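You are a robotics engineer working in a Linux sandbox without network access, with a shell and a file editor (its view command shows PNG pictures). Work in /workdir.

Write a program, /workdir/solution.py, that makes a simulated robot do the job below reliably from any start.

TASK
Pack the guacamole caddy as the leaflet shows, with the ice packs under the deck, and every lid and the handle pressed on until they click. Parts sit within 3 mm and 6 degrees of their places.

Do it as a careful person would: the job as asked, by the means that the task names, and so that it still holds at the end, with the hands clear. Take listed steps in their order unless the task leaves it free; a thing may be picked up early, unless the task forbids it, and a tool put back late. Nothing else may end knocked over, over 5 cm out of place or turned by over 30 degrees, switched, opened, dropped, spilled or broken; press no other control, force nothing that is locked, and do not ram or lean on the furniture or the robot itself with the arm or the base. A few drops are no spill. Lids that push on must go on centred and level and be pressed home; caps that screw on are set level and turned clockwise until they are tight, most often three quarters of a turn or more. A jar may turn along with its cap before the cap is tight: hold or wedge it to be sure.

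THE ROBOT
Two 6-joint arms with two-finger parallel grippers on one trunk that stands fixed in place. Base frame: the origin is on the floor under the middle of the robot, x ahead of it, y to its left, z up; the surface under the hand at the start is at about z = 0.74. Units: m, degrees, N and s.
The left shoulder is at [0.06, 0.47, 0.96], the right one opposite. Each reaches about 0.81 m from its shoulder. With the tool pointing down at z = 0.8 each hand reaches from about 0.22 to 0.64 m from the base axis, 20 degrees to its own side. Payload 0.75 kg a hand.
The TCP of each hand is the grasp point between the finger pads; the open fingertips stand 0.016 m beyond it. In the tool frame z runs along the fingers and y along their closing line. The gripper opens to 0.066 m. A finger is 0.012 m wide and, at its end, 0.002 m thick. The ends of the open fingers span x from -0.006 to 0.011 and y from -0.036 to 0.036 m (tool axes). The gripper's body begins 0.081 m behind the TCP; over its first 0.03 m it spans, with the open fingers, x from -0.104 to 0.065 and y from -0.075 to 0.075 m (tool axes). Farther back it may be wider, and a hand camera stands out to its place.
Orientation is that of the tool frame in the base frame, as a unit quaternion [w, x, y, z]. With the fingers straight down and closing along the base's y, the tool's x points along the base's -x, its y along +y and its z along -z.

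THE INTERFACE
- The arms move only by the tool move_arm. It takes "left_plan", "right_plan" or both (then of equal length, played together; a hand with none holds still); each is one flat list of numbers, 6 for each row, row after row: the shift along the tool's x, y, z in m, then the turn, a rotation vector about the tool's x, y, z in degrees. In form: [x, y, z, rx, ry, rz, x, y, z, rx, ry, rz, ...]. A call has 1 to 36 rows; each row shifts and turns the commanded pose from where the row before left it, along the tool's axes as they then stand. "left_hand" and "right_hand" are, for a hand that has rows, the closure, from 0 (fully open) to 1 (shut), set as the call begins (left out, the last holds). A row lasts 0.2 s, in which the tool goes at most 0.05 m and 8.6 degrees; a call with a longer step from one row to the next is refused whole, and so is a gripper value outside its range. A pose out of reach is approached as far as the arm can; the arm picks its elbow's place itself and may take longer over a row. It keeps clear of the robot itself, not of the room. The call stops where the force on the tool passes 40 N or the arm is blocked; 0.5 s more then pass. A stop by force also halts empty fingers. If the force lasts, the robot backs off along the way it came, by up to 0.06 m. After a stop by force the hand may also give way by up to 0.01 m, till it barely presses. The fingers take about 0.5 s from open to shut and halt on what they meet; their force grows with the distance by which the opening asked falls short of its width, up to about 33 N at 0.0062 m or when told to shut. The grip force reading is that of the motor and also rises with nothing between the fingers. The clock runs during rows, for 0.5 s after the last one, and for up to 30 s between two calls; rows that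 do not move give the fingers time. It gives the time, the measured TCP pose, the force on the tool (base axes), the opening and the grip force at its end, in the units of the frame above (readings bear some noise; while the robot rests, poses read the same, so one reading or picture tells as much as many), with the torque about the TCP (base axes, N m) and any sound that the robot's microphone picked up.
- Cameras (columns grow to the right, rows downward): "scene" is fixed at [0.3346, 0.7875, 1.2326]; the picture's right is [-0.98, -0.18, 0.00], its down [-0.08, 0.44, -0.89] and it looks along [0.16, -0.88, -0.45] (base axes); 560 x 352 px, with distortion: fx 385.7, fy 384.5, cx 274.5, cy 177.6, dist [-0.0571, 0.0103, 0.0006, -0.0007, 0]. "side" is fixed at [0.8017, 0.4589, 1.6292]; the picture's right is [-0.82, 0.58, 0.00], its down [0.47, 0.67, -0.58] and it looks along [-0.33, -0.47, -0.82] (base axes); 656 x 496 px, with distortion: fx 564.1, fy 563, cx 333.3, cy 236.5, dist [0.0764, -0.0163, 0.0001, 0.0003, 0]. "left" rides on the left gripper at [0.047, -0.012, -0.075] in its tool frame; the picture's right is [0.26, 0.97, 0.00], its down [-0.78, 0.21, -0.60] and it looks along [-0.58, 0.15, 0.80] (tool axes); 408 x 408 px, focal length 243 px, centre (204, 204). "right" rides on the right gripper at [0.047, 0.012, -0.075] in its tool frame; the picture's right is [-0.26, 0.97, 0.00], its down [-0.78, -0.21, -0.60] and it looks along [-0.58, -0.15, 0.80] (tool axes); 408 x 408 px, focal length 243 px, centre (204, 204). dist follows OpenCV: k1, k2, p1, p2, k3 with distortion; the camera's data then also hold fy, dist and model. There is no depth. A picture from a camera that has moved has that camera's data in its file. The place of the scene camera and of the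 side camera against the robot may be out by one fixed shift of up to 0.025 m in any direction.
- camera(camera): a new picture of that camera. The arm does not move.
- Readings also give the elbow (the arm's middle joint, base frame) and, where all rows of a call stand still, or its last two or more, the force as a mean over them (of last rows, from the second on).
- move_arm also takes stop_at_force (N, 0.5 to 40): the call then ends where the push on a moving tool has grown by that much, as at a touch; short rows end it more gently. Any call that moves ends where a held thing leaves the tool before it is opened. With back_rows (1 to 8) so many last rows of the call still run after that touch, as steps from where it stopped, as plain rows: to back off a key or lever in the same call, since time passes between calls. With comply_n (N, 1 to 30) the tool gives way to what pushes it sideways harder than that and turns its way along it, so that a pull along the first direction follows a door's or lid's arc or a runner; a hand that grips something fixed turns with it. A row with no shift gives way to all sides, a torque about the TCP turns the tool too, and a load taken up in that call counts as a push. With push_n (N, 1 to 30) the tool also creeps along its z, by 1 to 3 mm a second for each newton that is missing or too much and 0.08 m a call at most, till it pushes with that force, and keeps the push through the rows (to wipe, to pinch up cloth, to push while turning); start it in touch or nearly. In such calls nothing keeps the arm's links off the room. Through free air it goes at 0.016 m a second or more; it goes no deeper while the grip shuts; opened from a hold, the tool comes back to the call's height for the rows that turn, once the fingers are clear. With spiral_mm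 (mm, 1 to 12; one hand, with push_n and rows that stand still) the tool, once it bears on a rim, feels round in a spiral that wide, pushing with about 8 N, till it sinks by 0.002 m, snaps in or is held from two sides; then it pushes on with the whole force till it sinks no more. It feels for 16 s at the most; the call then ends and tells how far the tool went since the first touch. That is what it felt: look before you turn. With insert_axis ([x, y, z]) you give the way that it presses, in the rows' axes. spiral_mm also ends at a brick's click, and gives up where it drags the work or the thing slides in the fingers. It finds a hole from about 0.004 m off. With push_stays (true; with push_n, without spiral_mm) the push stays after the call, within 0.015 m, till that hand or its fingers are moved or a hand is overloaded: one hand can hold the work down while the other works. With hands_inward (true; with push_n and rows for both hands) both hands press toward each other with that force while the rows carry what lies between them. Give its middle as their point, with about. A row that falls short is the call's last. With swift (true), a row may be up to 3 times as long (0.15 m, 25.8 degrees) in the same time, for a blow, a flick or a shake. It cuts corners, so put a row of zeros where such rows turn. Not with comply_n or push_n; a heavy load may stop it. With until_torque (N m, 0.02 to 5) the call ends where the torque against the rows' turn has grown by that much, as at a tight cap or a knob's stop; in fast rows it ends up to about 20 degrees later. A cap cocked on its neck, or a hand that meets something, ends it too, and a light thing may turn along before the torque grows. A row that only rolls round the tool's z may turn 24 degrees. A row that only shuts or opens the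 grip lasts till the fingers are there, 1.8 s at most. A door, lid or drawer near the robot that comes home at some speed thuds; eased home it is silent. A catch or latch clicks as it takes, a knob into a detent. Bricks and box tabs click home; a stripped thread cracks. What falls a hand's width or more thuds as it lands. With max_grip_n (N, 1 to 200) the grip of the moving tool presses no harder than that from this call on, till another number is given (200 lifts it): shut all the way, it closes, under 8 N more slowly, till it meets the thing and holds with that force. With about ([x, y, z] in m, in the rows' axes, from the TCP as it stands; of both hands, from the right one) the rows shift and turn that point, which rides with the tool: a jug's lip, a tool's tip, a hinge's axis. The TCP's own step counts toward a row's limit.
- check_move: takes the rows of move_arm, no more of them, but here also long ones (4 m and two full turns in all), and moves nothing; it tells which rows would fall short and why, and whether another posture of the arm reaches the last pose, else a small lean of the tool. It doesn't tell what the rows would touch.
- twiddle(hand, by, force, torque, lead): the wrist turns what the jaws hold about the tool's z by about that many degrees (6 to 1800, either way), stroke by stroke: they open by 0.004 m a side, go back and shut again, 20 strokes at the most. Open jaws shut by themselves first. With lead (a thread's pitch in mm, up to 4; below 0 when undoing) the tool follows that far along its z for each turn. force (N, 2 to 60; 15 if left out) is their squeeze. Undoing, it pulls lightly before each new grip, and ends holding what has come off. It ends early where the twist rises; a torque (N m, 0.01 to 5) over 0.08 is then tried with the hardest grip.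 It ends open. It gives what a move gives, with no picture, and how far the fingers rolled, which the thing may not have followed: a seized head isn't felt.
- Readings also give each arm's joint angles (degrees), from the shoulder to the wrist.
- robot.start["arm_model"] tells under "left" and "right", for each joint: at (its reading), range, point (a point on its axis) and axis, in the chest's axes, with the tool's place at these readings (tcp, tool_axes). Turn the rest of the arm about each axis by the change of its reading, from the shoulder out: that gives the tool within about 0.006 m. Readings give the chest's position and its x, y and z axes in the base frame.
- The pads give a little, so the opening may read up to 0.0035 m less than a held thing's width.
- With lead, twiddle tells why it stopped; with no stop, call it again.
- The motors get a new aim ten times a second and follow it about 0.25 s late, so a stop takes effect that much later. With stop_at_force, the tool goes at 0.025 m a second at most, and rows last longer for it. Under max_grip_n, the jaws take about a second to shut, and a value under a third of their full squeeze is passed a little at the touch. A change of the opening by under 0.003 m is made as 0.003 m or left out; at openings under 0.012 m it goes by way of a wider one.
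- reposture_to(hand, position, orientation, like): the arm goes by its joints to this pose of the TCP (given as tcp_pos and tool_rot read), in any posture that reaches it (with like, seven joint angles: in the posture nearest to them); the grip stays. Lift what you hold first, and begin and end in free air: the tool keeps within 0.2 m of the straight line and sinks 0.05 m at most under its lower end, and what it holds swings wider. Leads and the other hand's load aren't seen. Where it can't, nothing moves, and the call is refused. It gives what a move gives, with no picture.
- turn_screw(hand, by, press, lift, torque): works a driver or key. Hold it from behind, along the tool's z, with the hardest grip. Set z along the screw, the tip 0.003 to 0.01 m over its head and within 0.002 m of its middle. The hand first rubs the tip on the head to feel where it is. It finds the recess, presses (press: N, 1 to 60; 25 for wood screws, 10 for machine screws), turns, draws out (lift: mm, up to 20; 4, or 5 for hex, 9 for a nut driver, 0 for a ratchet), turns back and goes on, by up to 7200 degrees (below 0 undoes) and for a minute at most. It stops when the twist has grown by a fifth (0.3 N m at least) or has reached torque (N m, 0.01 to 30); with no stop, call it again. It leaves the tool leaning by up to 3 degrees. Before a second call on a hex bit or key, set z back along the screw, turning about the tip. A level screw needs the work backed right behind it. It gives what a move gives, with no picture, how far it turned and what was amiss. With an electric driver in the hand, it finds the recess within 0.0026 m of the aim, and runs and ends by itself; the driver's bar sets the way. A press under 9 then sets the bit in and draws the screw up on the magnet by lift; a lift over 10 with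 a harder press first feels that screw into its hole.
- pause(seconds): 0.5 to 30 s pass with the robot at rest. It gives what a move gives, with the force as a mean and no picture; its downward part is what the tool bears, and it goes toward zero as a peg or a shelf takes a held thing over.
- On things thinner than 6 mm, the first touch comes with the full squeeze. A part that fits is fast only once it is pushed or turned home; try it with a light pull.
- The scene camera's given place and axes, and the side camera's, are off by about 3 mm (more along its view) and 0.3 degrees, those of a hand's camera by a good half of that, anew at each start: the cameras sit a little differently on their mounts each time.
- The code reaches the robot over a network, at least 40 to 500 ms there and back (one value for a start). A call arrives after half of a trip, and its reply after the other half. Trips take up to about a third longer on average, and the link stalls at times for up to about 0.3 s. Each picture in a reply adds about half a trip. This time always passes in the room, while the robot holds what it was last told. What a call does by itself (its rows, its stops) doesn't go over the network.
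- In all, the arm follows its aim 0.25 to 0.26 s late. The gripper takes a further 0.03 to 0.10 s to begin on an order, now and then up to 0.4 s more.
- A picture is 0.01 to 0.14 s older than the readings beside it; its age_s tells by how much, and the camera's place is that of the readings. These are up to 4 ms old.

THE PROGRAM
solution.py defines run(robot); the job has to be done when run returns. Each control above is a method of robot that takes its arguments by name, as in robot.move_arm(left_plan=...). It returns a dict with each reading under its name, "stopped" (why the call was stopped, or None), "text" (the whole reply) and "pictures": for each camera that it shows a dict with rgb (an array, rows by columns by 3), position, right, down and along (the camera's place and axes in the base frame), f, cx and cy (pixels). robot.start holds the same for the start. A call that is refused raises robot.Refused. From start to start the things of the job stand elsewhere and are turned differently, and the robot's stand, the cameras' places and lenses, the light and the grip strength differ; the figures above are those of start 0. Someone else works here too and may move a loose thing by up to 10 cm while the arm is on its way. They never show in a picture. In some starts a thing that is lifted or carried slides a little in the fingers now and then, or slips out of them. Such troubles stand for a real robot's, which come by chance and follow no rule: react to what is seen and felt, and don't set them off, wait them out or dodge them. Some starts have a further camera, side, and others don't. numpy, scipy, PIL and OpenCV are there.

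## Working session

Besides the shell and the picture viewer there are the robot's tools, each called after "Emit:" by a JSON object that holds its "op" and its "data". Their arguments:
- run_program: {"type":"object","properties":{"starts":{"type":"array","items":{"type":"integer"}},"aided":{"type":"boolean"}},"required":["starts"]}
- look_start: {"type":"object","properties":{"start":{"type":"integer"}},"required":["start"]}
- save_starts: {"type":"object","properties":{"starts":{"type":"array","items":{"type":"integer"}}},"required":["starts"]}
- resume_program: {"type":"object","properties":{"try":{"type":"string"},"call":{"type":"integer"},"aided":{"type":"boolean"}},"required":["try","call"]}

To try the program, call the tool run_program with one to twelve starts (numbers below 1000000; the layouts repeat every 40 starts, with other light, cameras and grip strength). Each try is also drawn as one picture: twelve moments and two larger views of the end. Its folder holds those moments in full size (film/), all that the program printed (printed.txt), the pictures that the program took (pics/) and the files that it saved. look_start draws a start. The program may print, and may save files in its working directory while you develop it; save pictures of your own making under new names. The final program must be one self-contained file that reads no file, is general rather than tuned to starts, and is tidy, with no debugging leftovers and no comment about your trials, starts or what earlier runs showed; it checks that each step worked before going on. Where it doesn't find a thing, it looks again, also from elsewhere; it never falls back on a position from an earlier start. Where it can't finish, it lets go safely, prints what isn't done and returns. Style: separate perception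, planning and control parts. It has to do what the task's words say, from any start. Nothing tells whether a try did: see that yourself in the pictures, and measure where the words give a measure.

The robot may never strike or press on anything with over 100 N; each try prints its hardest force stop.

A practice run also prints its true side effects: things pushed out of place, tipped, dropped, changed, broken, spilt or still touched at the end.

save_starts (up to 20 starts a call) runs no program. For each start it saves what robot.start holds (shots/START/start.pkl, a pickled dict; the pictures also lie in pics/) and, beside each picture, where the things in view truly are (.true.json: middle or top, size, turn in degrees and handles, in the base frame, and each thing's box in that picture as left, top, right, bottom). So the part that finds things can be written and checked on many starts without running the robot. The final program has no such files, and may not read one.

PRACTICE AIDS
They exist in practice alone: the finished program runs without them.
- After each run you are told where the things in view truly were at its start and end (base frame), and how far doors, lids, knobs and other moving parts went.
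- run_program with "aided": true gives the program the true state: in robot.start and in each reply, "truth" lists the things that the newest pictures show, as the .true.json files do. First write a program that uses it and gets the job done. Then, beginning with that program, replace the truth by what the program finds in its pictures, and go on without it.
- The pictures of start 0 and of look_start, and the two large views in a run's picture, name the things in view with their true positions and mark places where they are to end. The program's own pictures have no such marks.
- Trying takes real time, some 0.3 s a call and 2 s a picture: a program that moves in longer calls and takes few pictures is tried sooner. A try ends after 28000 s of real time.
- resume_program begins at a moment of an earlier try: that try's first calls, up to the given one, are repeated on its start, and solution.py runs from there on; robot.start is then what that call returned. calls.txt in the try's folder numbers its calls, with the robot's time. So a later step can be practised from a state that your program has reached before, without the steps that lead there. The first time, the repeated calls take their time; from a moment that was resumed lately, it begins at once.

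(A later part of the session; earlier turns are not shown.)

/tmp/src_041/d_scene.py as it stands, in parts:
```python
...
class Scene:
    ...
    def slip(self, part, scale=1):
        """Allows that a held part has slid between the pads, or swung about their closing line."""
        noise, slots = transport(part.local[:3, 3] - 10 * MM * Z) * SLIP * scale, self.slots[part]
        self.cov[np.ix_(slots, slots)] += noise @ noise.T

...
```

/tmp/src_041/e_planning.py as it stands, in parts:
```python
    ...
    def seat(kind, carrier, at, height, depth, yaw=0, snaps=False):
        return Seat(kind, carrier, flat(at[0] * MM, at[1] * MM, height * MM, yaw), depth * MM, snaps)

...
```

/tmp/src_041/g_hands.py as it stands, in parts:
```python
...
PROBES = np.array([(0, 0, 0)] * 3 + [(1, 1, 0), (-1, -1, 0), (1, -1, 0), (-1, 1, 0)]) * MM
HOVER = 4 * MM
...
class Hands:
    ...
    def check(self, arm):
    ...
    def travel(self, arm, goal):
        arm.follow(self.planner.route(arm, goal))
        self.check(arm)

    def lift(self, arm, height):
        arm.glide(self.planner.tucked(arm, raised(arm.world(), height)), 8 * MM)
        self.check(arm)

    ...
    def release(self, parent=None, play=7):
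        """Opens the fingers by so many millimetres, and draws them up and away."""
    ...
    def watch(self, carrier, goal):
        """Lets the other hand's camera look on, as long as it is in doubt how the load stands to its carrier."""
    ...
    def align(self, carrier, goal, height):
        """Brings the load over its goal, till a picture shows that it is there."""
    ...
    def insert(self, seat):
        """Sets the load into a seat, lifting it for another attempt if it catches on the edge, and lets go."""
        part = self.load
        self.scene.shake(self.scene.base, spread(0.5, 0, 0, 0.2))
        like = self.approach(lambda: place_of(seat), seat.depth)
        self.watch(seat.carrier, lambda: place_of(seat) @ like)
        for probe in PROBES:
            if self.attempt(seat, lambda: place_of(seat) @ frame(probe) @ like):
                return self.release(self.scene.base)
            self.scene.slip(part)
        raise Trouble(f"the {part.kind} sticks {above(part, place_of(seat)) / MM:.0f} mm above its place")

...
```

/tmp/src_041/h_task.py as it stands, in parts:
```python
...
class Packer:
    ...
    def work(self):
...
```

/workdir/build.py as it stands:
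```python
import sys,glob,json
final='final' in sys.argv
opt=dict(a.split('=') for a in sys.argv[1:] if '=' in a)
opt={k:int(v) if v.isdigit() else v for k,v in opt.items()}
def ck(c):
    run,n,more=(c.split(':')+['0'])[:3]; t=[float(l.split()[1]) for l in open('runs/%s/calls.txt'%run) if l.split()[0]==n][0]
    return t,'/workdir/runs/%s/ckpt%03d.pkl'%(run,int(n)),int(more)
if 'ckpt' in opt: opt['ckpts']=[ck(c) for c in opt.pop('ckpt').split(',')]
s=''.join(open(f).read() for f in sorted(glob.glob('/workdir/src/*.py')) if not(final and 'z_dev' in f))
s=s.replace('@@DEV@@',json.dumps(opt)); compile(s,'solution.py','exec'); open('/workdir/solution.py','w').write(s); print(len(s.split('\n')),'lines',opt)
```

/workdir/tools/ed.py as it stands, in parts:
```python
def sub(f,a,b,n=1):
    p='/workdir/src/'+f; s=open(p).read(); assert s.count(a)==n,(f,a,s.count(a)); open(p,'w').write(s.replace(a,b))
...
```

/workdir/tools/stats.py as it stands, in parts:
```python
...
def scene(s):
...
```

```bash
cd /workdir && cat src/d_scene.py
```

```text
# ======================================================================
# Perception: what is known of the whole scene
# ======================================================================


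SLIP = np.r_[0.6 * MM, 0.1 * MM, 0.6 * MM, np.radians([0.5, 1.5, 0.3])]


class Part:
    """A part of the kit. Its pose is kept against its parent: the room (None), a hand or the caddy's base.

    It is missed while pictures cast doubt on that pose. fumbles are the holds on it that have just failed."""

    def __init__(self, kind):
        self.kind, self.shape, self.period = kind, SHAPES[kind], PERIODS.get(kind, 0)
        self.mark = MARKS.get(kind, self.shape)
        self.size, self.colour = self.shape.high[1], self.mark.colour
        self.parent, self.seen_in, self.fumbles = None, None, []
        self.local, self.found, self.missed = flat(0.5, 0, BOARD), False, False

    def world(self):
        return self.local if self.parent is None else self.parent.world() @ self.local

    def nudge(self, step):
        """Corrects its pose. A round part is never spun about its axis, as no picture can tell that."""
        axis = self.local[:3, 2] * (self.period == 0)
        self.local = nudged(self.local, step - np.r_[0, 0, 0, axis * (axis @ step[3:])])

    def centre(self):
        return carry(self.world(), self.shape.middle)

    def resembles(self, pose, other):
        """Whether two poses of it are much the same."""
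        local = inverse(pose) @ other
        return (np.linalg.norm(carry(local, self.shape.middle) - self.shape.middle) < 10 * MM and tilt_of(local) < 20
                and abs(wrap(yaw_of(local), self.period or 1)) < 20)

    def ends(self):
        """The two ends of its foot, or twice its middle if it is round."""
        return np.outer(SIDES, Y) * self.size * (self.period > 0)

    def doubt(self, cov):
        """By how much an end may be off sideways, given the covariance of its pose."""
        levers = [transport(self.world()[:3, :3] @ end)[:2] for end in self.ends()]
        return np.sqrt(max(np.trace(lever @ cov @ lever.T) for lever in levers))


class Scene:
    """One Kalman filter over the errors of both arms' readings and the poses of all parts."""

    def __init__(self, arms):
        self.arms, self.parts, self.ground = arms, [Part(kind) for kind in KIT], None
        ends = np.cumsum([0] + [len(Arm.SPREAD)] * len(arms) + [6] * len(self.parts))
        self.slots = {body: np.arange(a, b) for body, a, b in zip(arms + self.parts, ends, ends[1:])}
        self.cov = np.diag(np.r_[np.tile(Arm.SPREAD, len(arms)), np.zeros(6 * len(self.parts))] ** 2)
        self.postures = {arm: arm.q for arm in arms}
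        self.base, self.views = self.of_kind("base")[0], {}

    def of_kind(self, kind):
        return [part for part in self.parts if part.kind == kind]

    def bodies(self, *without):
        return [(part.shape, part.world()) for part in self.parts if part.found and part not in without]

    def around(self, arm, *without):
        """The parts, and the other hand."""
        return self.bodies(*without) + [(SHAPES["hand"], arm.peer.world())]

    def save(self):
        return (self.cov.copy(), [arm.error.copy() for arm in self.arms],
                [(part.parent, part.local, part.found) for part in self.parts])

    def restore(self, state):
        self.cov = state[0].copy()
        for arm, error in zip(self.arms, state[1]):
            arm.error = error.copy()
        for part, place in zip(self.parts, state[2]):
            part.parent, part.local, part.found = place

    def locate(self, body, q=None):
        """The pose of a hand, a part or the room, and how it moves with each entry of the state."""
        motion = np.zeros((6, len(self.cov)))
        if body is None:
            return np.eye(4), motion
        if body in self.arms:
            pose, motion[:, self.slots[body]] = body.locate(body.q if q is None else q)
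            return pose, motion
        above, motion = self.locate(body.parent)
        pose = above @ body.local
        motion = transport(pose[:3, 3] - above[:3, 3]) @ motion
        motion[:, self.slots[body]] += np.kron(np.eye(2), above[:3, :3])
        return pose, motion

    def relate(self, part, body, q=None):
        """The poses of a part and of a body, and how the part moves against the body."""
        (pose, motion), (other, others) = self.locate(part), self.locate(body, q)
        return pose, other, motion - transport(pose[:3, 3] - other[:3, 3]) @ others

    def between(self, part, body):
        """The covariance of a part's pose against a body."""
        motion = self.relate(part, body)[2]
        return motion @ self.cov @ motion.T

    def correct(self, part, body, local, info, pull=0, q=None):
        """Takes in a measurement of a part's pose against a body; info is its inverse covariance."""
        total = np.zeros(len(self.cov))
        for _ in range(2):
            pose, other, motion = self.relate(part, body, q)
            gain = self.cov @ motion.T @ np.linalg.inv(np.eye(6) + info @ motion @ self.cov @ motion.T)
            step = gain @ (pull + info @ (gap(other @ local, pose) + motion @ total)) - total
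            total += step
            for arm in self.arms:
                arm.error += step[self.slots[arm]]
            for each in self.parts:
                each.nudge(step[self.slots[each]])
        self.cov -= gain @ info @ motion @ self.cov
        self.cov = (self.cov + self.cov.T) / 2

    def shake(self, body, deviations):
        """Allows that a part has moved against its parent, or a hand against its readings (base axes)."""
        axes = np.eye(3) if body in self.arms else self.locate(body.parent)[0][:3, :3].T
        noise, slots = np.kron(np.eye(2), axes) * deviations, self.slots[body][-6:]
        self.cov[np.ix_(slots, slots)] += noise @ noise.T

    def age(self, arm, q):
        """Lets what was learnt at the last posture fade with the way that the arm has come."""
        keep = np.exp(-np.abs(q - self.postures[arm]).max() / 40 - 0.02)
        slots, self.postures[arm] = self.slots[arm][-6:], q
        arm.error[-6:] *= keep
        self.cov[slots] *= keep
        self.cov[:, slots] *= keep
        self.shake(arm, Arm.SPREAD[-6:] * np.sqrt(1 - keep ** 2))

    def attach(self, part, parent):
        for arm in self.arms:
            self.age(arm, arm.q)
        pose, above, motion = self.relate(part, parent)
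        change = np.eye(len(self.cov))
        change[self.slots[part]] = np.kron(np.eye(2), above[:3, :3].T) @ motion
        self.cov = change @ self.cov @ change.T
        part.parent, part.local = parent, inverse(above) @ pose

    def pinch(self, part, arm, hold):
        """Lets a part ride on a hand whose fingers have drawn it to their middle and squared it, as in hold."""
        self.attach(part, arm)
        self.shake(part, spread(1.5, 0.5, 0.7, 1.5))
        hand = arm.world()
        rows = (np.kron(np.eye(2), hand[:3, :3].T) @ transport((hand - part.world())[:3, 3]))[[1, 5]]
        self.correct(part, arm, inverse(hold), rows.T @ np.diag([0.4 * MM, np.radians(1)] ** np.array(-2.0)) @ rows)

    def slip(self, part, scale=1):
        """Allows that a held part has slid between the pads, or swung about their closing line."""
        noise, slots = transport(part.local[:3, 3] - 10 * MM * Z) * SLIP * scale, self.slots[part]
        self.cov[np.ix_(slots, slots)] += noise @ noise.T

    def assume(self, part, pose, deviations):
        """Starts anew on a part: it stands in the room at about this pose."""
        part.parent, part.local, part.found = None, pose, True
        self.cov[self.slots[part]] = self.cov[:, self.slots[part]] = 0
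        self.shake(part, deviations)

    def lose(self, part, last=None):
        """Notes that a part has to be found anew, and where it was last."""
        self.assume(part, part.world() if last is None else last, np.zeros(6))
        part.found = part.missed = False

    def level(self, part, carrier, height):
        """Takes in that a part rests level on a carrier, at this height."""
        local = inverse(carrier.world()) @ part.world()
        info = np.diag(spread(1000, 0.3, 0.3, 1000) ** -2)
        self.correct(part, carrier, flat(*local[:2, 3], height, yaw_of(local)), info)

    def tie(self, part, carrier, local, play):
        """Takes in that a part has gone home on a carrier, in a place with this play (mm)."""
        self.shake(part, spread(4, 3, 3, 3))
        self.correct(part, carrier, local, np.diag(spread(play, play, play, play) ** -2))

    def loosen(self, part):
        """Allows that a part has been pushed a little since it was last seen."""
        tilt = min(tilt_of(part.world()), 20)
        self.shake(part, spread(3, 0.5 + tilt / 8, 0.5 + tilt / 4, 3))

    def jolt(self, point):
        """Allows that a hand has knocked the loose parts around a point, which then have to be seen again."""
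        for part in self.parts:
            if part.found and part.parent is None and rooms(point[None], [(part.shape, part.world())]) < 0.1:
                self.loosen(part)
                part.missed = True

    def resting(self, part, x, y, yaw):
        """How a part lies at this place, on the board, on the table or across the edge, and how sure that is.

        On the board, the deck may or may not be on its spacers."""
        pose, level, unsure = flat(x, y, BOARD, yaw), spread(15, 0.3, 0.2, 15), spread(15, 5, 9, 15)
        if part.kind == "deck" and (self.ground is None or self.ground.beyond(pose[:3, 3]).max() < 0):
            return raised(pose, 4 * MM), spread(15, 8, 1, 15)
        if self.ground is None or part.kind in ("base", "handle"):
            return pose, level
        beyond = self.ground.beyond(pose[:3, 3])
        outward, over = self.ground.board[:3, beyond.argmax()], beyond.max()
        outward = outward * np.sign(outward @ (pose - self.ground.board)[:3, 3])
        radius = (part.shape.points[part.shape.points[:, 2] < MM] @ pose[:3, :3].T @ outward).max()
        if over < 0:
            return pose, level if over < -10 * MM else unsure
        if over > radius:
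            return flat(x, y, TABLE, yaw), level if over > radius + 10 * MM else unsure
        slope = np.arcsin(min((BOARD - TABLE) / (over + radius), 0.5))
        return nudged(pose, np.r_[-over * np.tan(slope) * Z, np.cross(Z, outward) * slope]), unsure

    def stand(self, part, within=np.inf):
        """Starts anew on a part that rests about where it is thought to be."""
        pose, deviations = self.resting(part, *part.world()[:2, 3], yaw_of(part.world()))
        self.assume(part, pose, np.minimum(deviations, within))

    def hidden(self, view, part, pose):
        """The pixels that tell nothing of a part there, as others stand before it or have its colour."""
        mask = np.zeros(view.free.shape, bool)
        for other in self.parts:
            if other.found and other is not part:
                nearer = distance(other.world(), view.pose) < distance(pose, view.pose)
                if nearer or other.parent is part or other.colour == part.colour:
                    mask |= view.silhouette(other.shape, other.world())
        return mask

    def measure(self, view, part, start=None):
        """The best fit of a part to a picture, near where it is expected; None if the picture can't tell."""
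        pose, hand, motion = self.relate(part, view.arm, view.q)
        view.pose, cov = hand @ view.arm.lens, motion @ self.cov @ motion.T + 1e-12 * np.eye(6)
        if sample(view.free, view.project(carry(pose, part.shape.hull))).mean() < 0.05:
            return None
        doubt = np.sqrt(cov[0, 0] + cov[1, 1])
        if start is None and doubt > max(0.1 * part.size, distance(pose, view.pose) / 60) and part.parent is None:
            swing = 2.5 * np.degrees(np.sqrt(cov[5, 5])) * (part.period > 0)
            start, share, _ = view.match(part.mark, pose, 2.5 * doubt, swing, self.hidden(view, part, pose))
            if share < 0.4:
                return None
        start, others = pose if start is None else start, self.around(view.arm, part)
        fit = view.fit(part.shape, pose, cov, start, others)
        if fit and fit.support < 0.8:
            again = view.fit(part.shape, pose, cov, fit.pose, others, least=8)
            fit = again if again and again.support > fit.support else fit
        return fit

    def accept(self, view, part, fit):
        self.correct(part, view.arm, view.arm.lens @ inverse(view.pose) @ fit.pose, fit.info, fit.pull, view.q)
        view.pose, part.seen_in, part.missed = view.arm.locate(view.q)[0] @ view.arm.lens, view, False

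    def refit(self, view, part, first, allow, amount, gain=0.03):
        """A clearly better fit than the first, once a greater move has been allowed for; else the first."""
        before = self.save()
        allow(part, amount)
        fit = self.measure(view, part)
        if fit and fit.support > max(first.support + gain, 0.72) and fit.count > 0.7 * first.count:
            return fit
        self.restore(before)
        return first

    def track(self, view, part, least):
        """Learns from a known part in a picture, or notes that it should show there and doesn't."""
        fit = self.measure(view, part)
        if fit and part.parent in self.arms:
            fit = self.refit(view, part, fit, self.slip, 8)
        elif fit and part is self.base and fit.support < 0.76 and fit.count > 200:
            fit = self.refit(view, part, fit, self.shake, spread(12, 0, 0, 4), 0.07)
        if fit and fit.support > least:
            self.accept(view, part, fit)
        elif fit and fit.support < 0.55 and fit.count > 30:
            part.missed = True

    def recover(self, view, part):
        """Tries again on a part that didn't fit where it was expected."""
        first = self.measure(view, part)
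        for deviations in (spread(4, 4, 6, 6), spread(10, 10, 15, 15)) if first else ():
            fit = self.refit(view, part, first, self.shake, deviations)
            if fit is not first:
                return self.accept(view, part, fit)
        part.missed |= bool(first) and first.count > 60 and part.parent is None

    def patches(self, view, part):
        """Where a part's colour shows and no other part accounts for it."""
        places, mark = view.ground(BOARD + part.mark.middle[2]), part.mark
        patches = (view.chance[mark.colour] * view.free > 0.5) & self.within(places)
        for other in self.parts:
            if other.found and other is not part and other.colour == mark.colour:
                patches &= ~grown(view.silhouette(other.shape, other.world()), 3)
        _, _, stats, centres = cv2.connectedComponentsWithStats(np.uint8(grown(~grown(~patches, 1), 2)))
        area = np.sort(mark.high - mark.low)[1:].prod()
        for index in np.argsort(-stats[1:, 4])[:6] + 1:
            place = places[round(centres[index, 1]), round(centres[index, 0])]
            if stats[index, 4] > 0.15 * area * (view.focal / np.linalg.norm(place - view.pose[:3, 3])) ** 2:
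                yield place

    def standing(self, view, part):
        """Guesses at where a part stands on the board or the table, each with how far it may be off."""
        length = (part.mark.high - part.mark.low).max()
        for place in self.patches(view, part):
            pose = self.resting(part, *place[:2], 0)[0]
            hidden = self.hidden(view, part, pose)
            rough = view.match(part.mark, flat(*pose[:3, 3]), 0.4 * length, min(part.period / 2, 90), hidden)[0]
            nearest = yaw_of(part.world()) + wrap(yaw_of(rough) - yaw_of(part.world()), 180)
            for yaw in range(0, max(part.period, 1), 180):
                pose = self.resting(part, *rough[:2, 3], nearest + yaw)[0]
                pose, share, contrast = view.match(part.mark, pose, 0.15 * length, 10 * (part.period > 0), hidden)
                if share > 0.6 and contrast > 0.2 and self.within(pose[:3, 3]):
                    yield self.resting(part, *pose[:2, 3], yaw_of(pose))

    def within(self, places):
        """Whether places lie on the work area: the board, and the table before and beside it."""
        x, y = places[..., 0], places[..., 1]
        if self.ground is None:
            return (0.15 < x) & (x < 0.8) & (np.abs(y) < 0.8)
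        beyond = self.ground.beyond(places)
        return (x > 0.15) & ((beyond[..., 0] < 0) | (x < self.ground.board[0, 3])) & (beyond[..., 1] < 0.15)

    def search(self, views, part, guesses, least, weigh=lambda merit, pose: merit):
        """Finds a part by the guess that fits some pictures best. What was known of it stays if none does."""
        before, results = self.save(), []
        for (pose, deviations), first in product(list(guesses), views):
            self.assume(part, pose, deviations)
            fit = self.measure(first, part, pose)
            if fit and fit.support > least and not self.crowds(part, fit.pose):
                self.accept(first, part, fit)
                fits = [fit]
                for view in views:
                    if view is not first and (fit := self.measure(view, part)):
                        fits.append(fit)
                        if fit.support > least:
                            self.accept(view, part, fit)
                results.append((weigh(merit(fits), part.world()), self.save()))
            self.restore(before)
        best, state = max(results, key=lambda result: result[0], default=(0, None))
        if best > 0:
            self.restore(state)
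        part.seen_in = views[-1] if best > 0 else None

    def rummage(self, views, part, point):
        """Finds a lost part near a point: standing, straight below where it was last, or any way up."""
        for view in views:
            view.refresh()
        last = part.world()
        guesses = [guess for view in views for guess in self.standing(view, part)]
        if part is self.base:
            return self.search(views, part, [(last, spread(5, 1, 1, 3)), *guesses], 0.66)
        volume = Volume(views, part, point, self.bodies(), (SHAPES["ground"], self.ground.board))
        poses = volume.guesses() + [raised(last, -drop) for drop in np.arange(0, last[2, 3] - TABLE + 6 * MM, 12 * MM)]
        guesses += [(pose, spread(5, 6, 8, 8)) for pose in poses if volume.rate(pose) > -1]
        self.search(views, part, guesses, 0.66, lambda merit, pose: max(merit, 0) * (1 + volume.rate(pose)) - 2.5)

    def crowds(self, part, pose):
        """Whether a part at this pose would share its room with another; at first only with one of its own colour."""
        def enters(shape, pose, body):
            return (rooms(carry(pose, shape.core), [body]) < 0).mean() > 0.03

        return any(enters(part.shape, pose, (other.shape, other.world()))
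                   or other.parent is None and enters(other.shape, other.world(), (part.shape, pose))
                   for other in self.parts if other.found and not other.missed and part not in (other, other.parent)
                   and (self.ground or other.colour == part.colour))

    def turn_to(self, view):
        for arm in self.arms:
            self.age(arm, view.q if arm is view.arm else arm.q)
        view.refresh()
        self.views[view.arm] = view

    def study(self, view, least):
        """Updates the scene from a picture: fits the parts that are known, and seeks the rest."""
        self.turn_to(view)
        known = [part for part in self.parts if part.found]
        for part in known:
            self.track(view, part, least)
        for part in known:
            if part.missed and part.parent is None:
                self.track(view, part, least)
                if part.missed:
                    self.search([view], part, self.standing(view, part), least + 0.06)
        for kind in dict.fromkeys(KIT):
            for part in [part for part in self.of_kind(kind) if not part.found]:
                self.search([view], part, self.standing(view, part), least + 0.06)
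                if not part.found:
                    break

    def look(self, arm):
        view = View(arm, arm.picture())
        self.study(view, 0.63)
        return view

    def agreement(self, view):
        """How well the scene explains a picture."""
        self.turn_to(view)
        return merit(self.measure(view, part) for part in self.parts if part.found)

    def open_with(self, views):
        """Works through the first pictures. As one early misfit can mislead all others, it does so in several orders."""
        for arm in self.arms:
            arm.lens = fit_lens([view for view in views if view.arm is arm])
        blank, trials = self.save(), []
        for order in (views, views[::-1], views[2::3] + views[1::3] + views[::3]):
            self.restore(blank)
            for view in order:
                self.study(view, 0.78)
            trials.append((sum(map(self.agreement, views)), self.save()))
        self.restore(max(trials, key=lambda trial: trial[0])[1])
        self.ground = Ground(views, self.bodies())
        self.cov *= 4
        for part in self.parts:
            if part.found:
                self.stand(part)
        for view in views:
            self.study(view, 0.68)
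        self.ground = Ground(views, self.bodies())
```

```bash
cd /workdir && cat src/z_dev.py | head -210; ls runs | tail -20
```

```text
# ---------------- dev hooks ----------------
import sys,os,pickle,time,traceback,types,json
np.set_printoptions(linewidth=200,suppress=True,precision=1)
DEV=json.loads('@@DEV@@')
KINDS={'ice':'ice','deck':'deck','guacamole':'tub','cup lid':'lid','cover':'cover','shaker':'shaker','handle':'handle','caddy':'base','red':'red','purple':'purple','cilantro':'green','yellow':'yellow'}
class Log:
    f=None; n=0; t=0; truth={}; pics=0; last=None
def log(*a):
    Log.f.write(' '.join(('%.1f'%x if isinstance(x,(float,np.floating)) else str(x)) for x in a)+'\n'); Log.f.flush()
def mmdeg(s): return np.r_[s[:3]*1000,np.degrees(s[3:])]
class Spy:
    def __init__(s,r): s.r=r; s.start=r.start; s.Refused=r.Refused
    def __getattr__(s,n):
        def call(**k):
            rep=getattr(s.r,n)(**k); Log.n+=1; Log.t=rep.get('t',Log.t); Log.last=rep
            extra=[l for l in rep['text'].split('\n') if any(w in l.lower() for w in('short','reach','slid','left the'))]
            extra+=[rep['heard']] if 'heard' in rep else []
            if rep['stopped'] or extra: log('   !call',Log.n,n,rep['stopped'],extra)
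            return rep
        return call
def overlay(view,bodies,scale=2,gamma=.8):
    im=(255*(np.clip(view.image[...,::-1],0,255)/255.)**gamma).astype(np.uint8)
    e=(view.free>0)&grown(view.free==0,1); im[e]=(0,0,255)
    im=cv2.resize(im,None,fx=scale,fy=scale,interpolation=cv2.INTER_CUBIC)
    for k,(sh,po) in enumerate(bodies):
        if sample(view.free,view.project(carry(po,sh.hull))).mean()<.03: continue
        P,uv,n,c=view.outline(sh,po,bodies[:k]+bodies[k+1:])
        for (u,v),ci in zip(uv,c): cv2.circle(im,(int(((u+.5)*scale-.5)*16),int(((v+.5)*scale-.5)*16)),12,(255,0,255) if ci else (0,255,255),-1,cv2.LINE_AA,4)
    return np.ascontiguousarray(im[::-1,::-1])
class Pk(pickle.Pickler):
    def persistent_id(s,o):
        if isinstance(o,Spy): return ('robot',0)
        if isinstance(o,View): return ('view',(o.arm.side if hasattr(o,'arm') else o.side,o.focal,tuple(o.centre)))
        if isinstance(o,Shape):
            for k,v in SHAPES.items():
                if v is o: return ('shape',k)
            for k,v in MARKS.items():
                if v is o: return ('mark',k)
        if isinstance(o,type) and globals().get(o.__name__) is o and o.__name__ in OWN: return ('class',o.__name__)
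def stub(k):
    v=View.__new__(View); v.side,v.focal,v.centre=k[0],k[1],np.array(k[2]); v.image=np.zeros((408,408,1),np.uint8); return v
def mend(sc):
    if not hasattr(sc,'views'): sc.views={a:stub((a.side,243.,(203.5,203.5))) for a in sc.arms}
    for a,v in sc.views.items(): v.arm,v.q=a,a.q
    for p in sc.parts:
        if 'found' not in p.__dict__: p.found=p.local is not None
        p.size=p.shape.high[1]; p.__dict__.setdefault('missed',False); p.__dict__.setdefault('fumbles',[])
    sc.arms[0].peer,sc.arms[1].peer=sc.arms[::-1]
    for a in sc.arms: a.__dict__.setdefault('clicked',False)
class Un(pickle.Unpickler):
    def persistent_load(s,p): return {'robot':lambda k:s.robot,'none':lambda k:None,'view':stub,'shape':SHAPES.get,'mark':MARKS.get,'class':globals().get}[p[0]](p[1])
OWN=['Packer','Hands','Planner','Scene','Part','Arm','Linkage','Friction','Ground','Seat','Grip','Grasp','Relay']
def dump(o,name):
    with open(name,'wb') as f: Pk(f).dump(o)
def undump(name,robot):
    with open(name,'rb') as f:
        u=Un(f); u.robot=robot; o=u.load(); mend(o['scene'] if isinstance(o,dict) else o.scene)
        if not isinstance(o,dict):
            o.effort=0
            for k,v in dict(part=None,berth=None,absent=[],tries=0).items(): o.__dict__.setdefault(k,v)
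            o.hands.__dict__.setdefault('last',None)
        return o
def show(x):
    if isinstance(x,Part): return x.kind
    if isinstance(x,Arm): return x.side
    if isinstance(x,Grasp): return '%s%s/h%.0f/p%.0f/c%.1f'%(x.arm.side,x.grip.at,x.grip.heading,np.degrees(np.arccos(-x.hold[2,2])),x.cost)
    if isinstance(x,Relay): return show(x.grasp)+'>'+show(x.spot)
    if isinstance(x,Seat): return 'seat%s'%(place_of(x)[:3,3]*1000)
    if isinstance(x,np.ndarray) and x.shape==(4,4): return '%s/az%.0f/p%.0f'%(x[:3,3]*1000,np.degrees(np.arctan2(-x[0,1],x[1,1])),np.degrees(np.arccos(np.clip(abs(x[2,2]),0,1))))
    if isinstance(x,(float,np.floating)): return '%.4g'%x
    if isinstance(x,(int,bool,np.bool_,str)): return str(x)
    return ''
def trace(cls,name,ind,ret=False):
    f=getattr(cls,name)
    def g(self,*a,**k):
        log(' '*ind+'#%d t%.0f %s'%(Log.n,Log.t,name),*map(show,a))
        try: r=f(self,*a,**k)
        except Trouble as e:
            if not getattr(e,'told',0): e.told=1; log('#%d TROUBLE'%Log.n,e)
            raise
        if ret: log(' '*ind+'-> %s'%name,show(r))
        return r
    setattr(cls,name,g)
def hook():
    for n in('take','insert','set_down','draw','verify','visit','inspect','slide'): trace(Hands,n,0)
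    for n in('release','travel','align'): trace(Hands,n,1)
    trace(Hands,'snap',1,True); trace(Planner,'lookout',2,True)
    for n in('fill','fetch_base','put_aside','shift','stage'): trace(Packer,n,0)
    sink0=Hands.sink; watch0=Hands.watch
    def sink(self,goal,mouth):
        m=misfit(self.load,goal); sink0(self,goal,mouth); log(' #%d SINK'%Log.n,self.load.kind,'from',m*1000,'to',misfit(self.load,goal)*1000,'left',above(self.load,goal)*1000)
    def watch(self,carrier,goal):
        d=lambda:'%.2f'%(self.load.doubt(self.scene.between(self.load,carrier))*1000)
        b=d(); watch0(self,carrier,goal); log('   doubt',b,d())
    Hands.sink=sink; Hands.watch=watch
    lev0=Scene.level
    def level(self,p,c,h):
        s=next(s for s in leaflet(self) if s.kind==p.kind and s.carrier is c and distance(place_of(s),p.world())<.02); rel=inverse(place_of(s))@p.world()
        log('SEATED',p.kind,rel[:3,3]*1000,'tilt',tilt_of(rel),'yaw',wrap(yaw_of(rel),p.period or 1)); lev0(self,p,c,h)
    Scene.level=level
    def moved(name):
        f=getattr(Arm,name)
        def g(self,*a,**k):
            b=self.world(); f(self,*a,**k); w=self.world()
            goal=a[0] if name=='trim' else a[0][-1] if name=='follow' else b
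            if name=='trim': e=gap(w@frame(a[1]),goal@frame(a[1]))
            else: e=gap(w,goal)
            log('    #%d %s'%(Log.n,name),show(a[0]) if name in('jaws','press') else '','moved',(w-b)[:3,3]*1000,'err',mmdeg(e),'F',self.force,'w',self.width*1000)
        setattr(Arm,name,g)
    for n in('trim','follow','press','jaws','grope'): moved(n)
    send0=Arm.send
    def send(self,aims):
        q0=self.q; r=send0(self,aims)
        with open('moves.pkl','ab') as f: pickle.dump(dict(n=Log.n,side=self.side,q0=q0,aims=np.array(aims),q=self.q,w=self.width,F=self.force,stopped=self.stopped,target=getattr(Log,'target',None),state=self.friction.state.copy(),held=getattr(Log,'held',None)),f)
        return r
    Arm.send=send
    drive0=Arm.drive
    def drive(self,track,*a,**k):
        Log.target=track[-1]; drive0(self,track,*a,**k); Log.target=None
    Arm.drive=drive
    att0=Scene.attach
    def attach(self,part,parent):
        att0(self,part,parent); Log.held=next((p.kind for p in self.parts if p.parent in self.arms),None)
    Scene.attach=attach
    rum0=Scene.rummage
    def rummage(self,views,part,point):
        fits.clear(); rum0(self,views,part,point); log('  #%d FALLEN'%Log.n,part.kind,len(views),part.found,part.centre()*1000,'tilt',tilt_of(part.world()),*sorted(fits,key=lambda f:-float(f.split('/')[1]))[:3],[(t['centre'],t['tilt']) for t in Log.last.get('truth') or [] if next((v for n,v in KINDS.items() if n in t['name']),0)==part.kind and np.linalg.norm(t['centre']-part.centre())<.15])
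        cv2.imwrite('fall%03d.jpg'%Log.n,np.hstack([(v.refresh(),overlay(v,self.bodies(),1))[1] for v in views]))
    Scene.rummage=rummage
    gr0=Hands.attempt
    def attempt(self,seat,goal):
        Log.groped=0; r=gr0(self,seat,goal)
        if Log.groped: log(' #%d FEEL'%Log.n,self.load.kind,'left',above(self.load,goal())*1000)
        return r
    Hands.attempt=attempt
    gp0=Arm.grope
    def grope(self): Log.groped=1; gp0(self)
    Arm.grope=grope
    rec0=Scene.recover
    def recover(self,view,part):
        fits.clear(); b=part.world(); rec0(self,view,part); log('     recover',part.kind,*fits,part.seen_in is view,mmdeg(gap(part.world(),b)))
    Scene.recover=recover
    pic0=Arm.picture
    def picture(self):
        p=pic0(self); Log.pics+=1; Log.pic=p
        if Log.pics<=8: Log.sv=getattr(Log,'sv',[])+[dict(side=self.side,pic=p,width=self.width)]
        return p
    Arm.picture=picture
    acc0=Scene.accept; meas0=Scene.measure; fits=[]
    def measure(self,view,part,start=None):
        r=meas0(self,view,part,start)
        if r: fits.append('%s:%d/%.2f'%(part.kind[:3],r.count,r.support))
        return r
    Scene.measure=measure
    study0=Scene.study
    def study(self,view,least):
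        if not hasattr(self,'live'): return study0(self,view,least)
        fits.clear(); dump(dict(scene=self,arm=view.arm,pic=Log.pic,truth=Log.last.get('truth')),'look%03d.pkl'%Log.n)
        held=[p for p in self.parts if p.parent in self.arms]; before=[p.local for p in held]
        study0(self,view,least)
        log('   #%d look'%Log.n,view.arm.side,*fits,*['inhand%s'%mmdeg(gap(p.local,b)) for p,b in zip(held,before)])
        T=Log.last.get('truth')
        if T:
            E={}
            for p in self.parts:
                if p.found and p.seen_in is view:
                    c=carry(p.world(),Z*p.shape.high[2]/2); ts=[t for t in T if next((v for n,v in KINDS.items() if n in t['name']),0)==p.kind]
                    if ts:
                        t=min(ts,key=lambda t:np.linalg.norm(c-t['centre'])); E[p]='%s%s'%(p.kind[:3],np.round((c-t['centre'])*1000).astype(int))+('t%.0f/%d'%(tilt_of(p.world()),t['tilt']) if t['tilt'] or tilt_of(p.world())>1 else '')
            log('      err',*E.values())
        cv2.imwrite('look%03d.jpg'%Log.n,overlay(view,self.bodies()))
    Scene.study=study
    open0=Scene.open_with
    def open_with(self,views):
        pickle.dump(dict(start=self.arms[0].robot.start,pics=Log.sv),open('survey.pkl','wb')); open0(self,views); self.live=1
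        log('survey missing',[p.kind for p in self.parts if not p.found])
        cv2.imwrite('survey.jpg',np.vstack([np.hstack([(v.refresh(),overlay(v,self.bodies(),1))[1] for v in views[i:i+4]]) for i in(0,4)]))
    Scene.open_with=open_with
    step0=Packer.step
    def step(self):
        dump(self,'ckpt%03d.pkl'%Log.n); log('== call',Log.n,'t',Log.t,'packed',len(self.packed),'cpu',time.process_time())
        if len(self.packed)>=DEV.get('until',99): raise SystemExit
        if self.effort>=DEV.get('effort',99): raise SystemExit
        step0(self)
    Packer.step=step
run_plain=run
def run(robot):
    Log.f=open('log.txt','w'); hook(); spy=Spy(robot); t0=time.time()
    try:
        if robot.start.get('t',0)>0:
            t,DEV['ckpt'],more=min(DEV['ckpts'],key=lambda c:abs(c[0]-robot.start['t']))
            Log.n=int(DEV['ckpt'].split('ckpt')[-1][:3]); P=undump(DEV['ckpt'],spy); P.seats=leaflet(P.scene)
            if more: DEV['until']=len(P.packed)+more
            if 'exp' in DEV: exec(open('/workdir/exp/%s.py'%DEV['exp']).read(),dict(globals(),P=P,robot=spy))
            else: P.work(); P.finish()
        else: run_plain(spy)
    except SystemExit: pass
    except Exception:
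        tb=traceback.format_exc(); log(tb); print(tb[-400:])
    print('calls',Log.n,'pics',Log.pics,'t',Log.t,'real %.0f cpu %.0f'%(time.time()-t0,time.process_time()))
039_start24
039_start25
039_start26
039_start27
039_start28
039_start29
039_start30
040_start28
041_start31
041_start32
041_start33
041_start34
041_start35
041_start36
041_start37
041_start38
041_start39
041_start41
041_start42
041_start43
```

```bash
cd /workdir && df -h . | tail -1; grep -n -E "TROUBLE|!call" runs/041_start43/log.txt | cut -c1-200; L=$(grep -n "TROUBLE" runs/041_start43/log.txt | head -1 | cut -d: -f1); sed -n "$((L-70)),$((L+3))p" runs/041_start43/log.txt | grep -v "err \[" | cut -c1-170
```

```text
/dev/vda        252G   12G   71G  14% /
175:   !call 111 move_arm stopped in row 2 (right hand): it sank and bears again, or is held from two sides; the commanded pose is now the measured one []
705:   !call 414 move_arm None ['snap']
753:   !call 442 move_arm None ['snap']
813:   !call 478 move_arm None ['snap']
868:   !call 509 move_arm None ['snap']
1021:   !call 608 move_arm stopped in row 8 (right hand): the force on the tool passed its limit at 40 N (the readings are from after the stop); the commanded pose is now the measured one []
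1023:#610 TROUBLE the right hand was stopped: stopped in row 8 (right hand): the force on the tool passed its limit at 40 N (the readings are from after the stop); the commanded pose is now the measur
1055:   !call 627 move_arm None ['snap']
1291:   !call 747 move_arm None ['snap']
 #560 t1134 snap [ 530.8 -167.6  821.4]/az89/p1
 -> snap False
 #566 t1149 align yellow  0.01
   #568 look right bas:165/0.90 dec:60/0.93 gre:25/0.77 lid:64/0.75 lid:71/0.81 lid:126/0.71 lid:122/0.69 inhand[1.2 0.  0.8 0.3 0.5 0. ]
      err bas[-1 -2  0] dec[-1 -2  0] gre[-2 -1  0] lid[-2 -3  0] lid[-1 -2  0] lid[-3 -2 -1]t1/9
   doubt 0.31 0.31
   #573 look right bas:173/0.89 dec:62/0.94 gre:25/0.79 yel:12/0.58 lid:63/0.72 lid:82/0.80 lid:123/0.72 lid:122/0.73 inhand[-0.  -0.   0.2  0.3 -0.1  0. ]
      err bas[-1 -2  0] dec[-1 -2  0] gre[-2 -2  0] lid[-2 -3  0] lid[-1 -2  0] lid[-3 -2 -2]t0/7
   doubt 0.28 0.28
   #578 look right bas:178/0.89 dec:68/0.90 gre:24/0.78 yel:15/0.76 lid:58/0.66 lid:86/0.76 lid:125/0.72 lid:93/0.73 inhand[-0.  -0.   0.1  0.2 -0.1  0. ]
      err bas[-1 -2  0] dec[-1 -2  0] gre[-2 -2  0] yel[-1 -2 -1] lid[-2 -3  0] lid[-1 -2  0] lid[-3 -3 -2]t0/8
   doubt 0.27 0.27
   #581 look right bas:172/0.89 dec:67/0.90 gre:25/0.78 lid:63/0.74 lid:79/0.81 lid:125/0.72 lid:126/0.72 inhand[ 0.  -0.   0.1  0.2  0.1  0. ]
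      err bas[-1 -2  0] dec[-1 -2  0] gre[-2 -2  0] lid[-2 -3  0] lid[-1 -2  0] lid[-3 -3 -2]t1/8
   doubt 0.26 0.26
 #588 SINK lid from 0.3 to 1.3 left 3.4
 #588 t1184 snap [ 530.6 -167.8  821.4]/az89/p1
 -> snap False
 #594 t1199 align yellow  0.01
   #596 look right bas:175/0.89 dec:70/0.90 gre:25/0.79 yel:13/0.80 lid:64/0.74 lid:80/0.80 lid:125/0.71 lid:128/0.71 inhand[ 0.3 -0.1  0.   0.3  0.6  0. ]
      err bas[-2 -3  0] dec[-1 -3  0] gre[-2 -2  0] yel[-1 -2 -1] lid[-2 -3  0] lid[-2 -2  0] lid[-3 -3 -2]t1/9
   doubt 0.30 0.30
   #601 look right bas:175/0.90 dec:71/0.92 gre:25/0.74 lid:62/0.73 lid:79/0.79 lid:123/0.72 lid:126/0.73 inhand[ 0.  -0.   0.   0.2  0.1  0. ]
      err bas[-2 -3  0] dec[-1 -3  0] gre[-2 -2  0] lid[-2 -3  0] lid[-1 -2  0] lid[-3 -3 -2]t1/9
   doubt 0.27 0.27
 #603 SINK lid from 0.5 to 1.8 left 1.3
 #603 t1213 snap [ 530.9 -166.8  821.5]/az89/p1
   !call 608 move_arm stopped in row 8 (right hand): the force on the tool passed its limit at 40 N (the readings are from after the stop); the commanded pose is now the 
#610 TROUBLE the right hand was stopped: stopped in row 8 (right hand): the force on the tool passed its limit at 40 N (the readings are from after the stop); the command
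== call 610 t 1228.3 packed 12 cpu 74.8
#610 t1228 visit right   
 #610 t1228 travel left [441.4  16.7 890.1]/az-50/p40
```

```bash
cd /workdir && for d in runs/041_* runs/039_*; do echo -n "$d "; grep SINK $d/log.txt | awk '{c[$3]++} END {for (k in c) printf "%s:%d ", k, c[k]; print ""}'; done
```

```text
runs/041_start31 tub:2 purple:1 lid:4 red:3 yellow:1 deck:1 ice:4 handle:1 shaker:1 cover:2 green:2 
runs/041_start32 tub:2 purple:1 lid:4 red:1 yellow:1 deck:2 ice:3 handle:1 shaker:1 cover:2 green:1 
runs/041_start33 tub:3 purple:2 lid:5 red:1 yellow:1 deck:3 ice:6 handle:1 shaker:1 cover:2 green:1 
runs/041_start34 tub:2 purple:2 lid:6 red:1 yellow:1 deck:15 ice:7 handle:1 shaker:1 cover:3 green:3 
runs/041_start35 tub:2 purple:1 lid:4 red:1 yellow:1 deck:2 ice:4 handle:1 shaker:1 cover:2 green:1 
runs/041_start36 tub:2 purple:1 lid:4 red:1 yellow:1 deck:3 ice:5 handle:1 shaker:1 cover:1 green:1 
runs/041_start37 tub:3 purple:2 lid:4 red:2 yellow:1 deck:2 ice:4 handle:1 shaker:1 cover:2 green:1 
runs/041_start38 tub:2 purple:1 lid:5 red:1 yellow:1 deck:2 ice:4 handle:1 shaker:1 cover:3 green:1 
runs/041_start39 tub:2 purple:1 lid:4 red:1 yellow:1 deck:4 ice:4 handle:1 shaker:1 cover:3 green:1 
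runs/041_start41 tub:2 purple:1 lid:4 red:1 yellow:1 deck:3 ice:4 handle:2 shaker:1 cover:2 green:1 
runs/041_start42 tub:2 purple:1 lid:5 red:1 yellow:1 deck:2 ice:4 handle:1 shaker:1 cover:2 green:1 
runs/041_start43 tub:2 purple:1 lid:8 red:1 yellow:2 deck:2 ice:4 handle:1 shaker:1 cover:2 green:1 
runs/039_start21 tub:2 purple:1 lid:4 red:1 yellow:1 deck:2 ice:6 handle:1 shaker:1 cover:2 green:1 
runs/039_start22 tub:2 purple:1 lid:5 red:1 yellow:1 deck:2 ice:4 handle:1 shaker:1 cover:2 green:2 
runs/039_start23 tub:2 purple:1 lid:5 red:1 yellow:1 deck:8 ice:4 handle:1 shaker:2 cover:2 green:2 
runs/039_start24 tub:2 purple:1 lid:4 red:1 yellow:1 deck:2 ice:4 handle:1 shaker:2 cover:2 green:1 
runs/039_start25 tub:2 purple:1 lid:4 red:2 yellow:1 deck:4 ice:4 handle:1 shaker:1 cover:2 green:3 
runs/039_start26 tub:2 purple:1 lid:5 red:1 yellow:1 deck:2 ice:4 handle:2 shaker:1 cover:2 green:5 
runs/039_start27 tub:2 purple:1 lid:4 red:3 yellow:1 deck:4 ice:4 handle:1 shaker:1 cover:2 green:2 
runs/039_start28 deck:2 ice:4 cover:1 
runs/039_start29 tub:2 purple:1 lid:4 red:1 yellow:1 deck:3 ice:4 handle:1 shaker:1 cover:2 green:5 
runs/039_start30 tub:2 purple:1 lid:4 red:1 yellow:1 deck:3 ice:4 handle:1 shaker:1 cover:2 green:1 
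```

```bash
cd /workdir/tools && cat > e.py <<'EOF'
from ed import *
sub('g_hands.py','''        self.check(arm)
        self.align(seat.carrier, goal, seat.depth + HOVER)
''','''        self.check(arm)
        if seat.snaps:
            self.watch(seat.carrier, goal)
        self.align(seat.carrier, goal, seat.depth + HOVER)
''')
sub('g_hands.py','''                return self.release(self.scene.base)
            self.scene.slip(part)
''','''                return self.release(self.scene.base)
            self.scene.slip(part, 4 if seat.snaps else 1)
''')
EOF
python e.py; cd ..; grep -n "^== call" runs/041_start43/log.txt | sed -n 14,24p; L=$(grep -n "^#5.. .* insert" runs/041_start43/log.txt | tail -1 | cut -d: -f1); sed -n "$L,$((L+42))p" runs/041_start43/log.txt | cut -c1-170 | grep -v "follow"; for r in 041_start33 041_start34 041_start38 041_start42; do echo $r; grep -E "snap (False|True)|SINK (lid|cover|handle)|^== call" runs/$r/log.txt | grep -B1 -A3 -E "snap False|SINK lid.*left [4-9]" | head -12; done
```

```text
556:== call 326 t 695.0 packed 6 cpu 56.3
604:== call 353 t 744.6 packed 7 cpu 58.4
670:== call 394 t 818.5 packed 8 cpu 61.1
712:== call 416 t 865.5 packed 9 cpu 62.3
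760:== call 444 t 920.0 packed 10 cpu 63.9
820:== call 480 t 990.7 packed 11 cpu 66.2
875:== call 511 t 1049.7 packed 12 cpu 69.0
1024:== call 610 t 1228.3 packed 12 cpu 74.8
1062:== call 629 t 1269.4 packed 13 cpu 76.1
1174:== call 686 t 1382.4 packed 14 cpu 82.3
#521 t1069 insert seat[ 530.6 -167.5  821.4]
 #521 t1069 travel right [ 533.1 -165.6  884.1]/az44/p1
   #523 look right bas:159/0.92 dec:108/0.95 gre:21/0.77 yel:55/0.74 lid:39/0.65 lid:116/0.74 lid:129/0.74 lid:107/0.70 inhand[ 0.1  0.  -0.1  0.   0.3 -0. ]
      err bas[-1 -2  0] dec[-1 -2  0] gre[ 0 -1  0] yel[-1 -3 -1] lid[-1 -2 -1] lid[ 0 -1  0] lid[-1 -2  0]t1/1
   doubt 0.40 0.40
 #524 t1079 align yellow  0.01
    #525 trim  moved [0.5 1.4 6.6] err [ 0.2  0.7  3.8  0.2 -0.2 -0.1] F [-2.4 -1.3 -2.5] w 15.8
    #526 trim  moved [ 0.3 -0.6 -3.5] err [ 0.4 -0.1  0.4 -0.1  0.1  0.2] F [2.5 1.1 0.4] w 15.8
   #527 look right bas:173/0.90 dec:102/0.95 gre:26/0.78 yel:19/0.75 lid:63/0.70 lid:70/0.83 lid:128/0.75 lid:115/0.73 inhand[-0. -0. -0.  0. -0.  0.]
      err bas[-1 -2  0] dec[-1 -2  0] gre[ 0 -1  0] yel[-1 -3 -1] lid[-1 -2 -1] lid[ 0 -1  0] lid[-1 -2  0]t1/2
   doubt 0.30 0.30
    #528 trim  moved [-0.7 -0.4 -0.8] err [ 0.  -0.7 -0.2 -0.2  0.4  0. ] F [5.  3.4 0.5] w 15.8
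    #529 trim  moved [-0.1 -0.1 -0. ] err [-0.1 -0.8 -0.2 -0.2  0.4 -0.1] F [ 1.2  0.4 -0.4] w 15.8
    #530 trim  moved [0.1 0.1 0.2] err [ 0.  -0.7  0.  -0.1  0.4 -0.1] F [1.7 1.  0. ] w 15.8
    #531 trim  moved [-0.3  0.6  0.2] err [-0.3 -0.1  0.2  0.   0.4 -0. ] F [ 0.7  0.7 -0.7] w 15.8
   #532 look right bas:169/0.90 dec:102/0.95 gre:26/0.79 yel:16/0.73 lid:64/0.72 lid:72/0.84 lid:129/0.77 lid:118/0.75 inhand[-0.  -0.  -0.   0.1 -0.1  0. ]
      err bas[-1 -2  0] dec[-1 -2  0] gre[ 0 -1  0] yel[-1 -3 -1] lid[-1 -2  0] lid[ 0 -2  0] lid[-2 -2  0]t1/2
   doubt 0.28 0.28
    #533 trim  moved [ 0.5  1.2 -2.1] err [ 0.7  0.8  3.8  0.2  0.1 -0. ] F [-2.8 -1.4  0. ] w 15.8
    #534 trim  moved [-0.3 -0.7 -2.5] err [ 0.2 -0.   3.5 -0.   0.3 -0. ] F [-2.4 -0.5  1. ] w 15.8
    #535 trim  moved [ 1.   1.  -0.8] err [1.3 1.1 5.2 0.1 0.2 0.1] F [-4.2 -3.6  0.4] w 15.8
 #535 SINK lid from 0.5 to 1.7 left 5.1
 #536 t1097 align yellow  0.01
    #537 trim  moved [ 0.9  0.7 -0.9] err [ 0.9 -0.1  0.8  0.3 -0.3  0. ] F [-4.2 -3.4 -0.1] w 15.8
    #538 trim  moved [0.7 0.8 4.5] err [ 1.6  0.6  5.3  0.4 -0.3  0.1] F [-3.9 -3.3 -1.6] w 15.8
    #539 trim  moved [-1.4  0.  -2.3] err [-0.1  0.6  3.1  0.2  0.3  0. ] F [-6.4 -4.4 -1. ] w 15.8
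    #540 trim  moved [ 1.  -0.2 -4.6] err [ 0.9  0.2 -1.5  0.   0.3  0.1] F [-0.5 -0.8 -0.1] w 15.8
   #541 look right bas:172/0.90 dec:102/0.95 gre:26/0.79 yel:19/0.72 lid:65/0.72 lid:69/0.84 lid:124/0.76 lid:117/0.75 inhand[ 0.1 -0.   0.3  0.3 -2.7  0.1]
      err bas[-1 -2  0] dec[-1 -2  0] gre[-2 -1  0] yel[-1 -3 -1] lid[-1 -2  0] lid[-1 -1  0] lid[-2 -2  0]t2/2
   doubt 0.31 0.31
    #542 trim  moved [0.1 1.4 5.3] err [ 0.5  0.5  4.   0.6 -0.  -0.1] F [-5.2 -4.6 -1.1] w 15.8
    #543 trim  moved [-0.  -0.3 -4.9] err [ 0.4  0.1 -0.9  0.5  0.2 -0.1] F [2.4 2.1 0.4] w 15.8
   #544 look right bas:168/0.89 dec:63/0.93 gre:26/0.76 lid:65/0.74 lid:72/0.82 lid:125/0.77 lid:113/0.75 inhand[-0.  -0.   0.   0.2 -0.3  0. ]
      err bas[-1 -2  0] dec[-1 -2  0] gre[-1 -1  0] lid[-1 -2  0] lid[-1 -2  0] lid[-2 -3 -1]t1/4
   doubt 0.28 0.28
    #545 trim  moved [-0.7  0.8  1.3] err [ 0.   0.9  0.3  0.7 -0.2 -0.1] F [-1.6 -0.7 -1.4] w 15.8
    #546 trim  moved [ 0.5  0.1 -0.5] err [ 0.6  1.  -0.2  0.7 -0.4 -0.1] F [ 4.   2.1 -0.1] w 15.8
    #547 trim  moved [-0.9 -0.5 -2.4] err [-0.4  0.5 -2.7  0.5 -0.2 -0.1] F [ 5.6  4.2 -0.1] w 15.8
    #548 trim  moved [ 0.  -1.4  2.5] err [-0.4 -1.2 -0.1  0.2 -0.2 -0.1] F [-2.4 -1.2 -1.3] w 15.8
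   #549 look right bas:160/0.89 dec:58/0.95 gre:25/0.80 lid:66/0.74 lid:69/0.81 lid:124/0.74 lid:115/0.74 inhand[ 0.  -0.  -0.   0.2 -0.1  0. ]
041_start33
041_start34
041_start38
== call 546 t 897.5 packed 12 cpu 65.0
 #570 SINK lid from 0.6 to 2.5 left 6.0
 #575 SINK lid from 0.5 to 0.7 left 1.4
 -> snap True
== call 580 t 950.3 packed 13 cpu 67.2
041_start42
== call 432 t 750.5 packed 12 cpu 63.6
 #448 SINK lid from 0.6 to 2.9 left 4.6
 #457 SINK lid from 0.3 to 0.6 left 1.7
 -> snap True
== call 461 t 797.2 packed 13 cpu 65.6
```

```bash
cd /workdir && python build.py ckpt=041_start43:511:1 && grep -n "^511\|^ *511" runs/041_start43/calls.txt | cut -c1-100; ls runs/041_start43 | grep -v -E "look|ckpt"
```

```text
2506 lines {'ckpts': [(1049.7, '/workdir/runs/041_start43/ckpt511.pkl', 1)]}
511:511 1049.7 s move_arm
calls.txt
film
film.png
log.txt
moves.pkl
pics
printed.txt
solution.py
survey.jpg
survey.pkl
```

Emit:
{"op": "resume_program", "data": {"try": "041_start43", "call": 511, "aided": true}}

```text
start 43: the program ran to its end; ended at 1100 s after 23 calls; force stops 0; side effects: none; picture: runs/042_start43/film.png
truly, at the start (base frame, m): blue ice pack middle [0.519, 0.405, 0.757], turned 12.0 degrees; blue ice pack middle [0.5, 0.17, 0.761], turned 0.0 degrees; white cup deck middle [0.65, 0.245, 0.765], turned -90.0 degrees; guacamole tub middle [0.472, 0.028, 0.777], turned 0.0 degrees; red tomato cup middle [0.63, -0.255, 0.777], turned -90.0 degrees; purple onion cup middle [0.712, -0.255, 0.777], turned -90.0 degrees; green cilantro cup middle [0.63, -0.34, 0.777], turned -90.0 degrees; yellow corn cup middle [0.701, -0.345, 0.777], turned -25.0 degrees; orange chili shaker middle [0.59, -0.405, 0.8], turned -90.0 degrees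; green tub cover middle [0.441, -0.12, 0.764], turned -123.0 degrees; white cup lid middle [0.546, -0.255, 0.764], turned -90.0 degrees; white cup lid middle [0.546, -0.342, 0.764], turned -90.0 degrees; white cup lid middle [0.459, -0.255, 0.764], turned -90.0 degrees; white cup lid middle [0.46, -0.377, 0.764], turned -163.0 degrees; carrying handle middle [0.59, -0.458, 0.825], turned 0.0 degrees
truly, at the end (base frame, m): blue ice pack middle [0.481, -0.002, 0.765], turned -61.0 degrees; blue ice pack middle [0.557, -0.139, 0.765], turned -61.0 degrees; white cup deck middle [0.52, -0.071, 0.8], turned -61.0 degrees; guacamole tub middle [0.481, 0.0, 0.803], turned 119.0 degrees; red tomato cup middle [0.559, -0.068, 0.803], turned -76.0 degrees; purple onion cup middle [0.595, -0.13, 0.803], turned -91.0 degrees; green cilantro cup middle [0.497, -0.103, 0.803], turned -61.0 degrees; yellow corn cup middle [0.532, -0.165, 0.803], turned 3.0 degrees; orange chili shaker middle [0.59, -0.405, 0.8], turned -90.0 degrees; green tub cover middle [0.481, 0.0, 0.834], turned 119.0 degrees; white cup lid middle [0.532, -0.165, 0.834], turned 14.0 degrees; white cup lid middle [0.497, -0.103, 0.834], turned -31.0 degrees; white cup lid middle [0.559, -0.068, 0.834], turned -136.0 degrees; white cup lid middle [0.595, -0.13, 0.834], turned -58.0 degrees; carrying handle middle [0.59, -0.458, 0.825], turned 0.0 degrees; teal caddy base middle [0.519, -0.071, 0.78], turned -61.0 degrees
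calls 534 pics 5 t 1099.4 real 83 cpu 4
```

```bash
cd /workdir && cat > exp/off.py <<'EOF'
PROBES[0]=(0.004,0.002,0)
PROBES[1]=(-0.002,0.003,0)
P.work()
EOF
python build.py ckpt=041_start43:511:1 exp=off
```

```text
2506 lines {'exp': 'off', 'ckpts': [(1049.7, '/workdir/runs/041_start43/ckpt511.pkl', 1)]}
```

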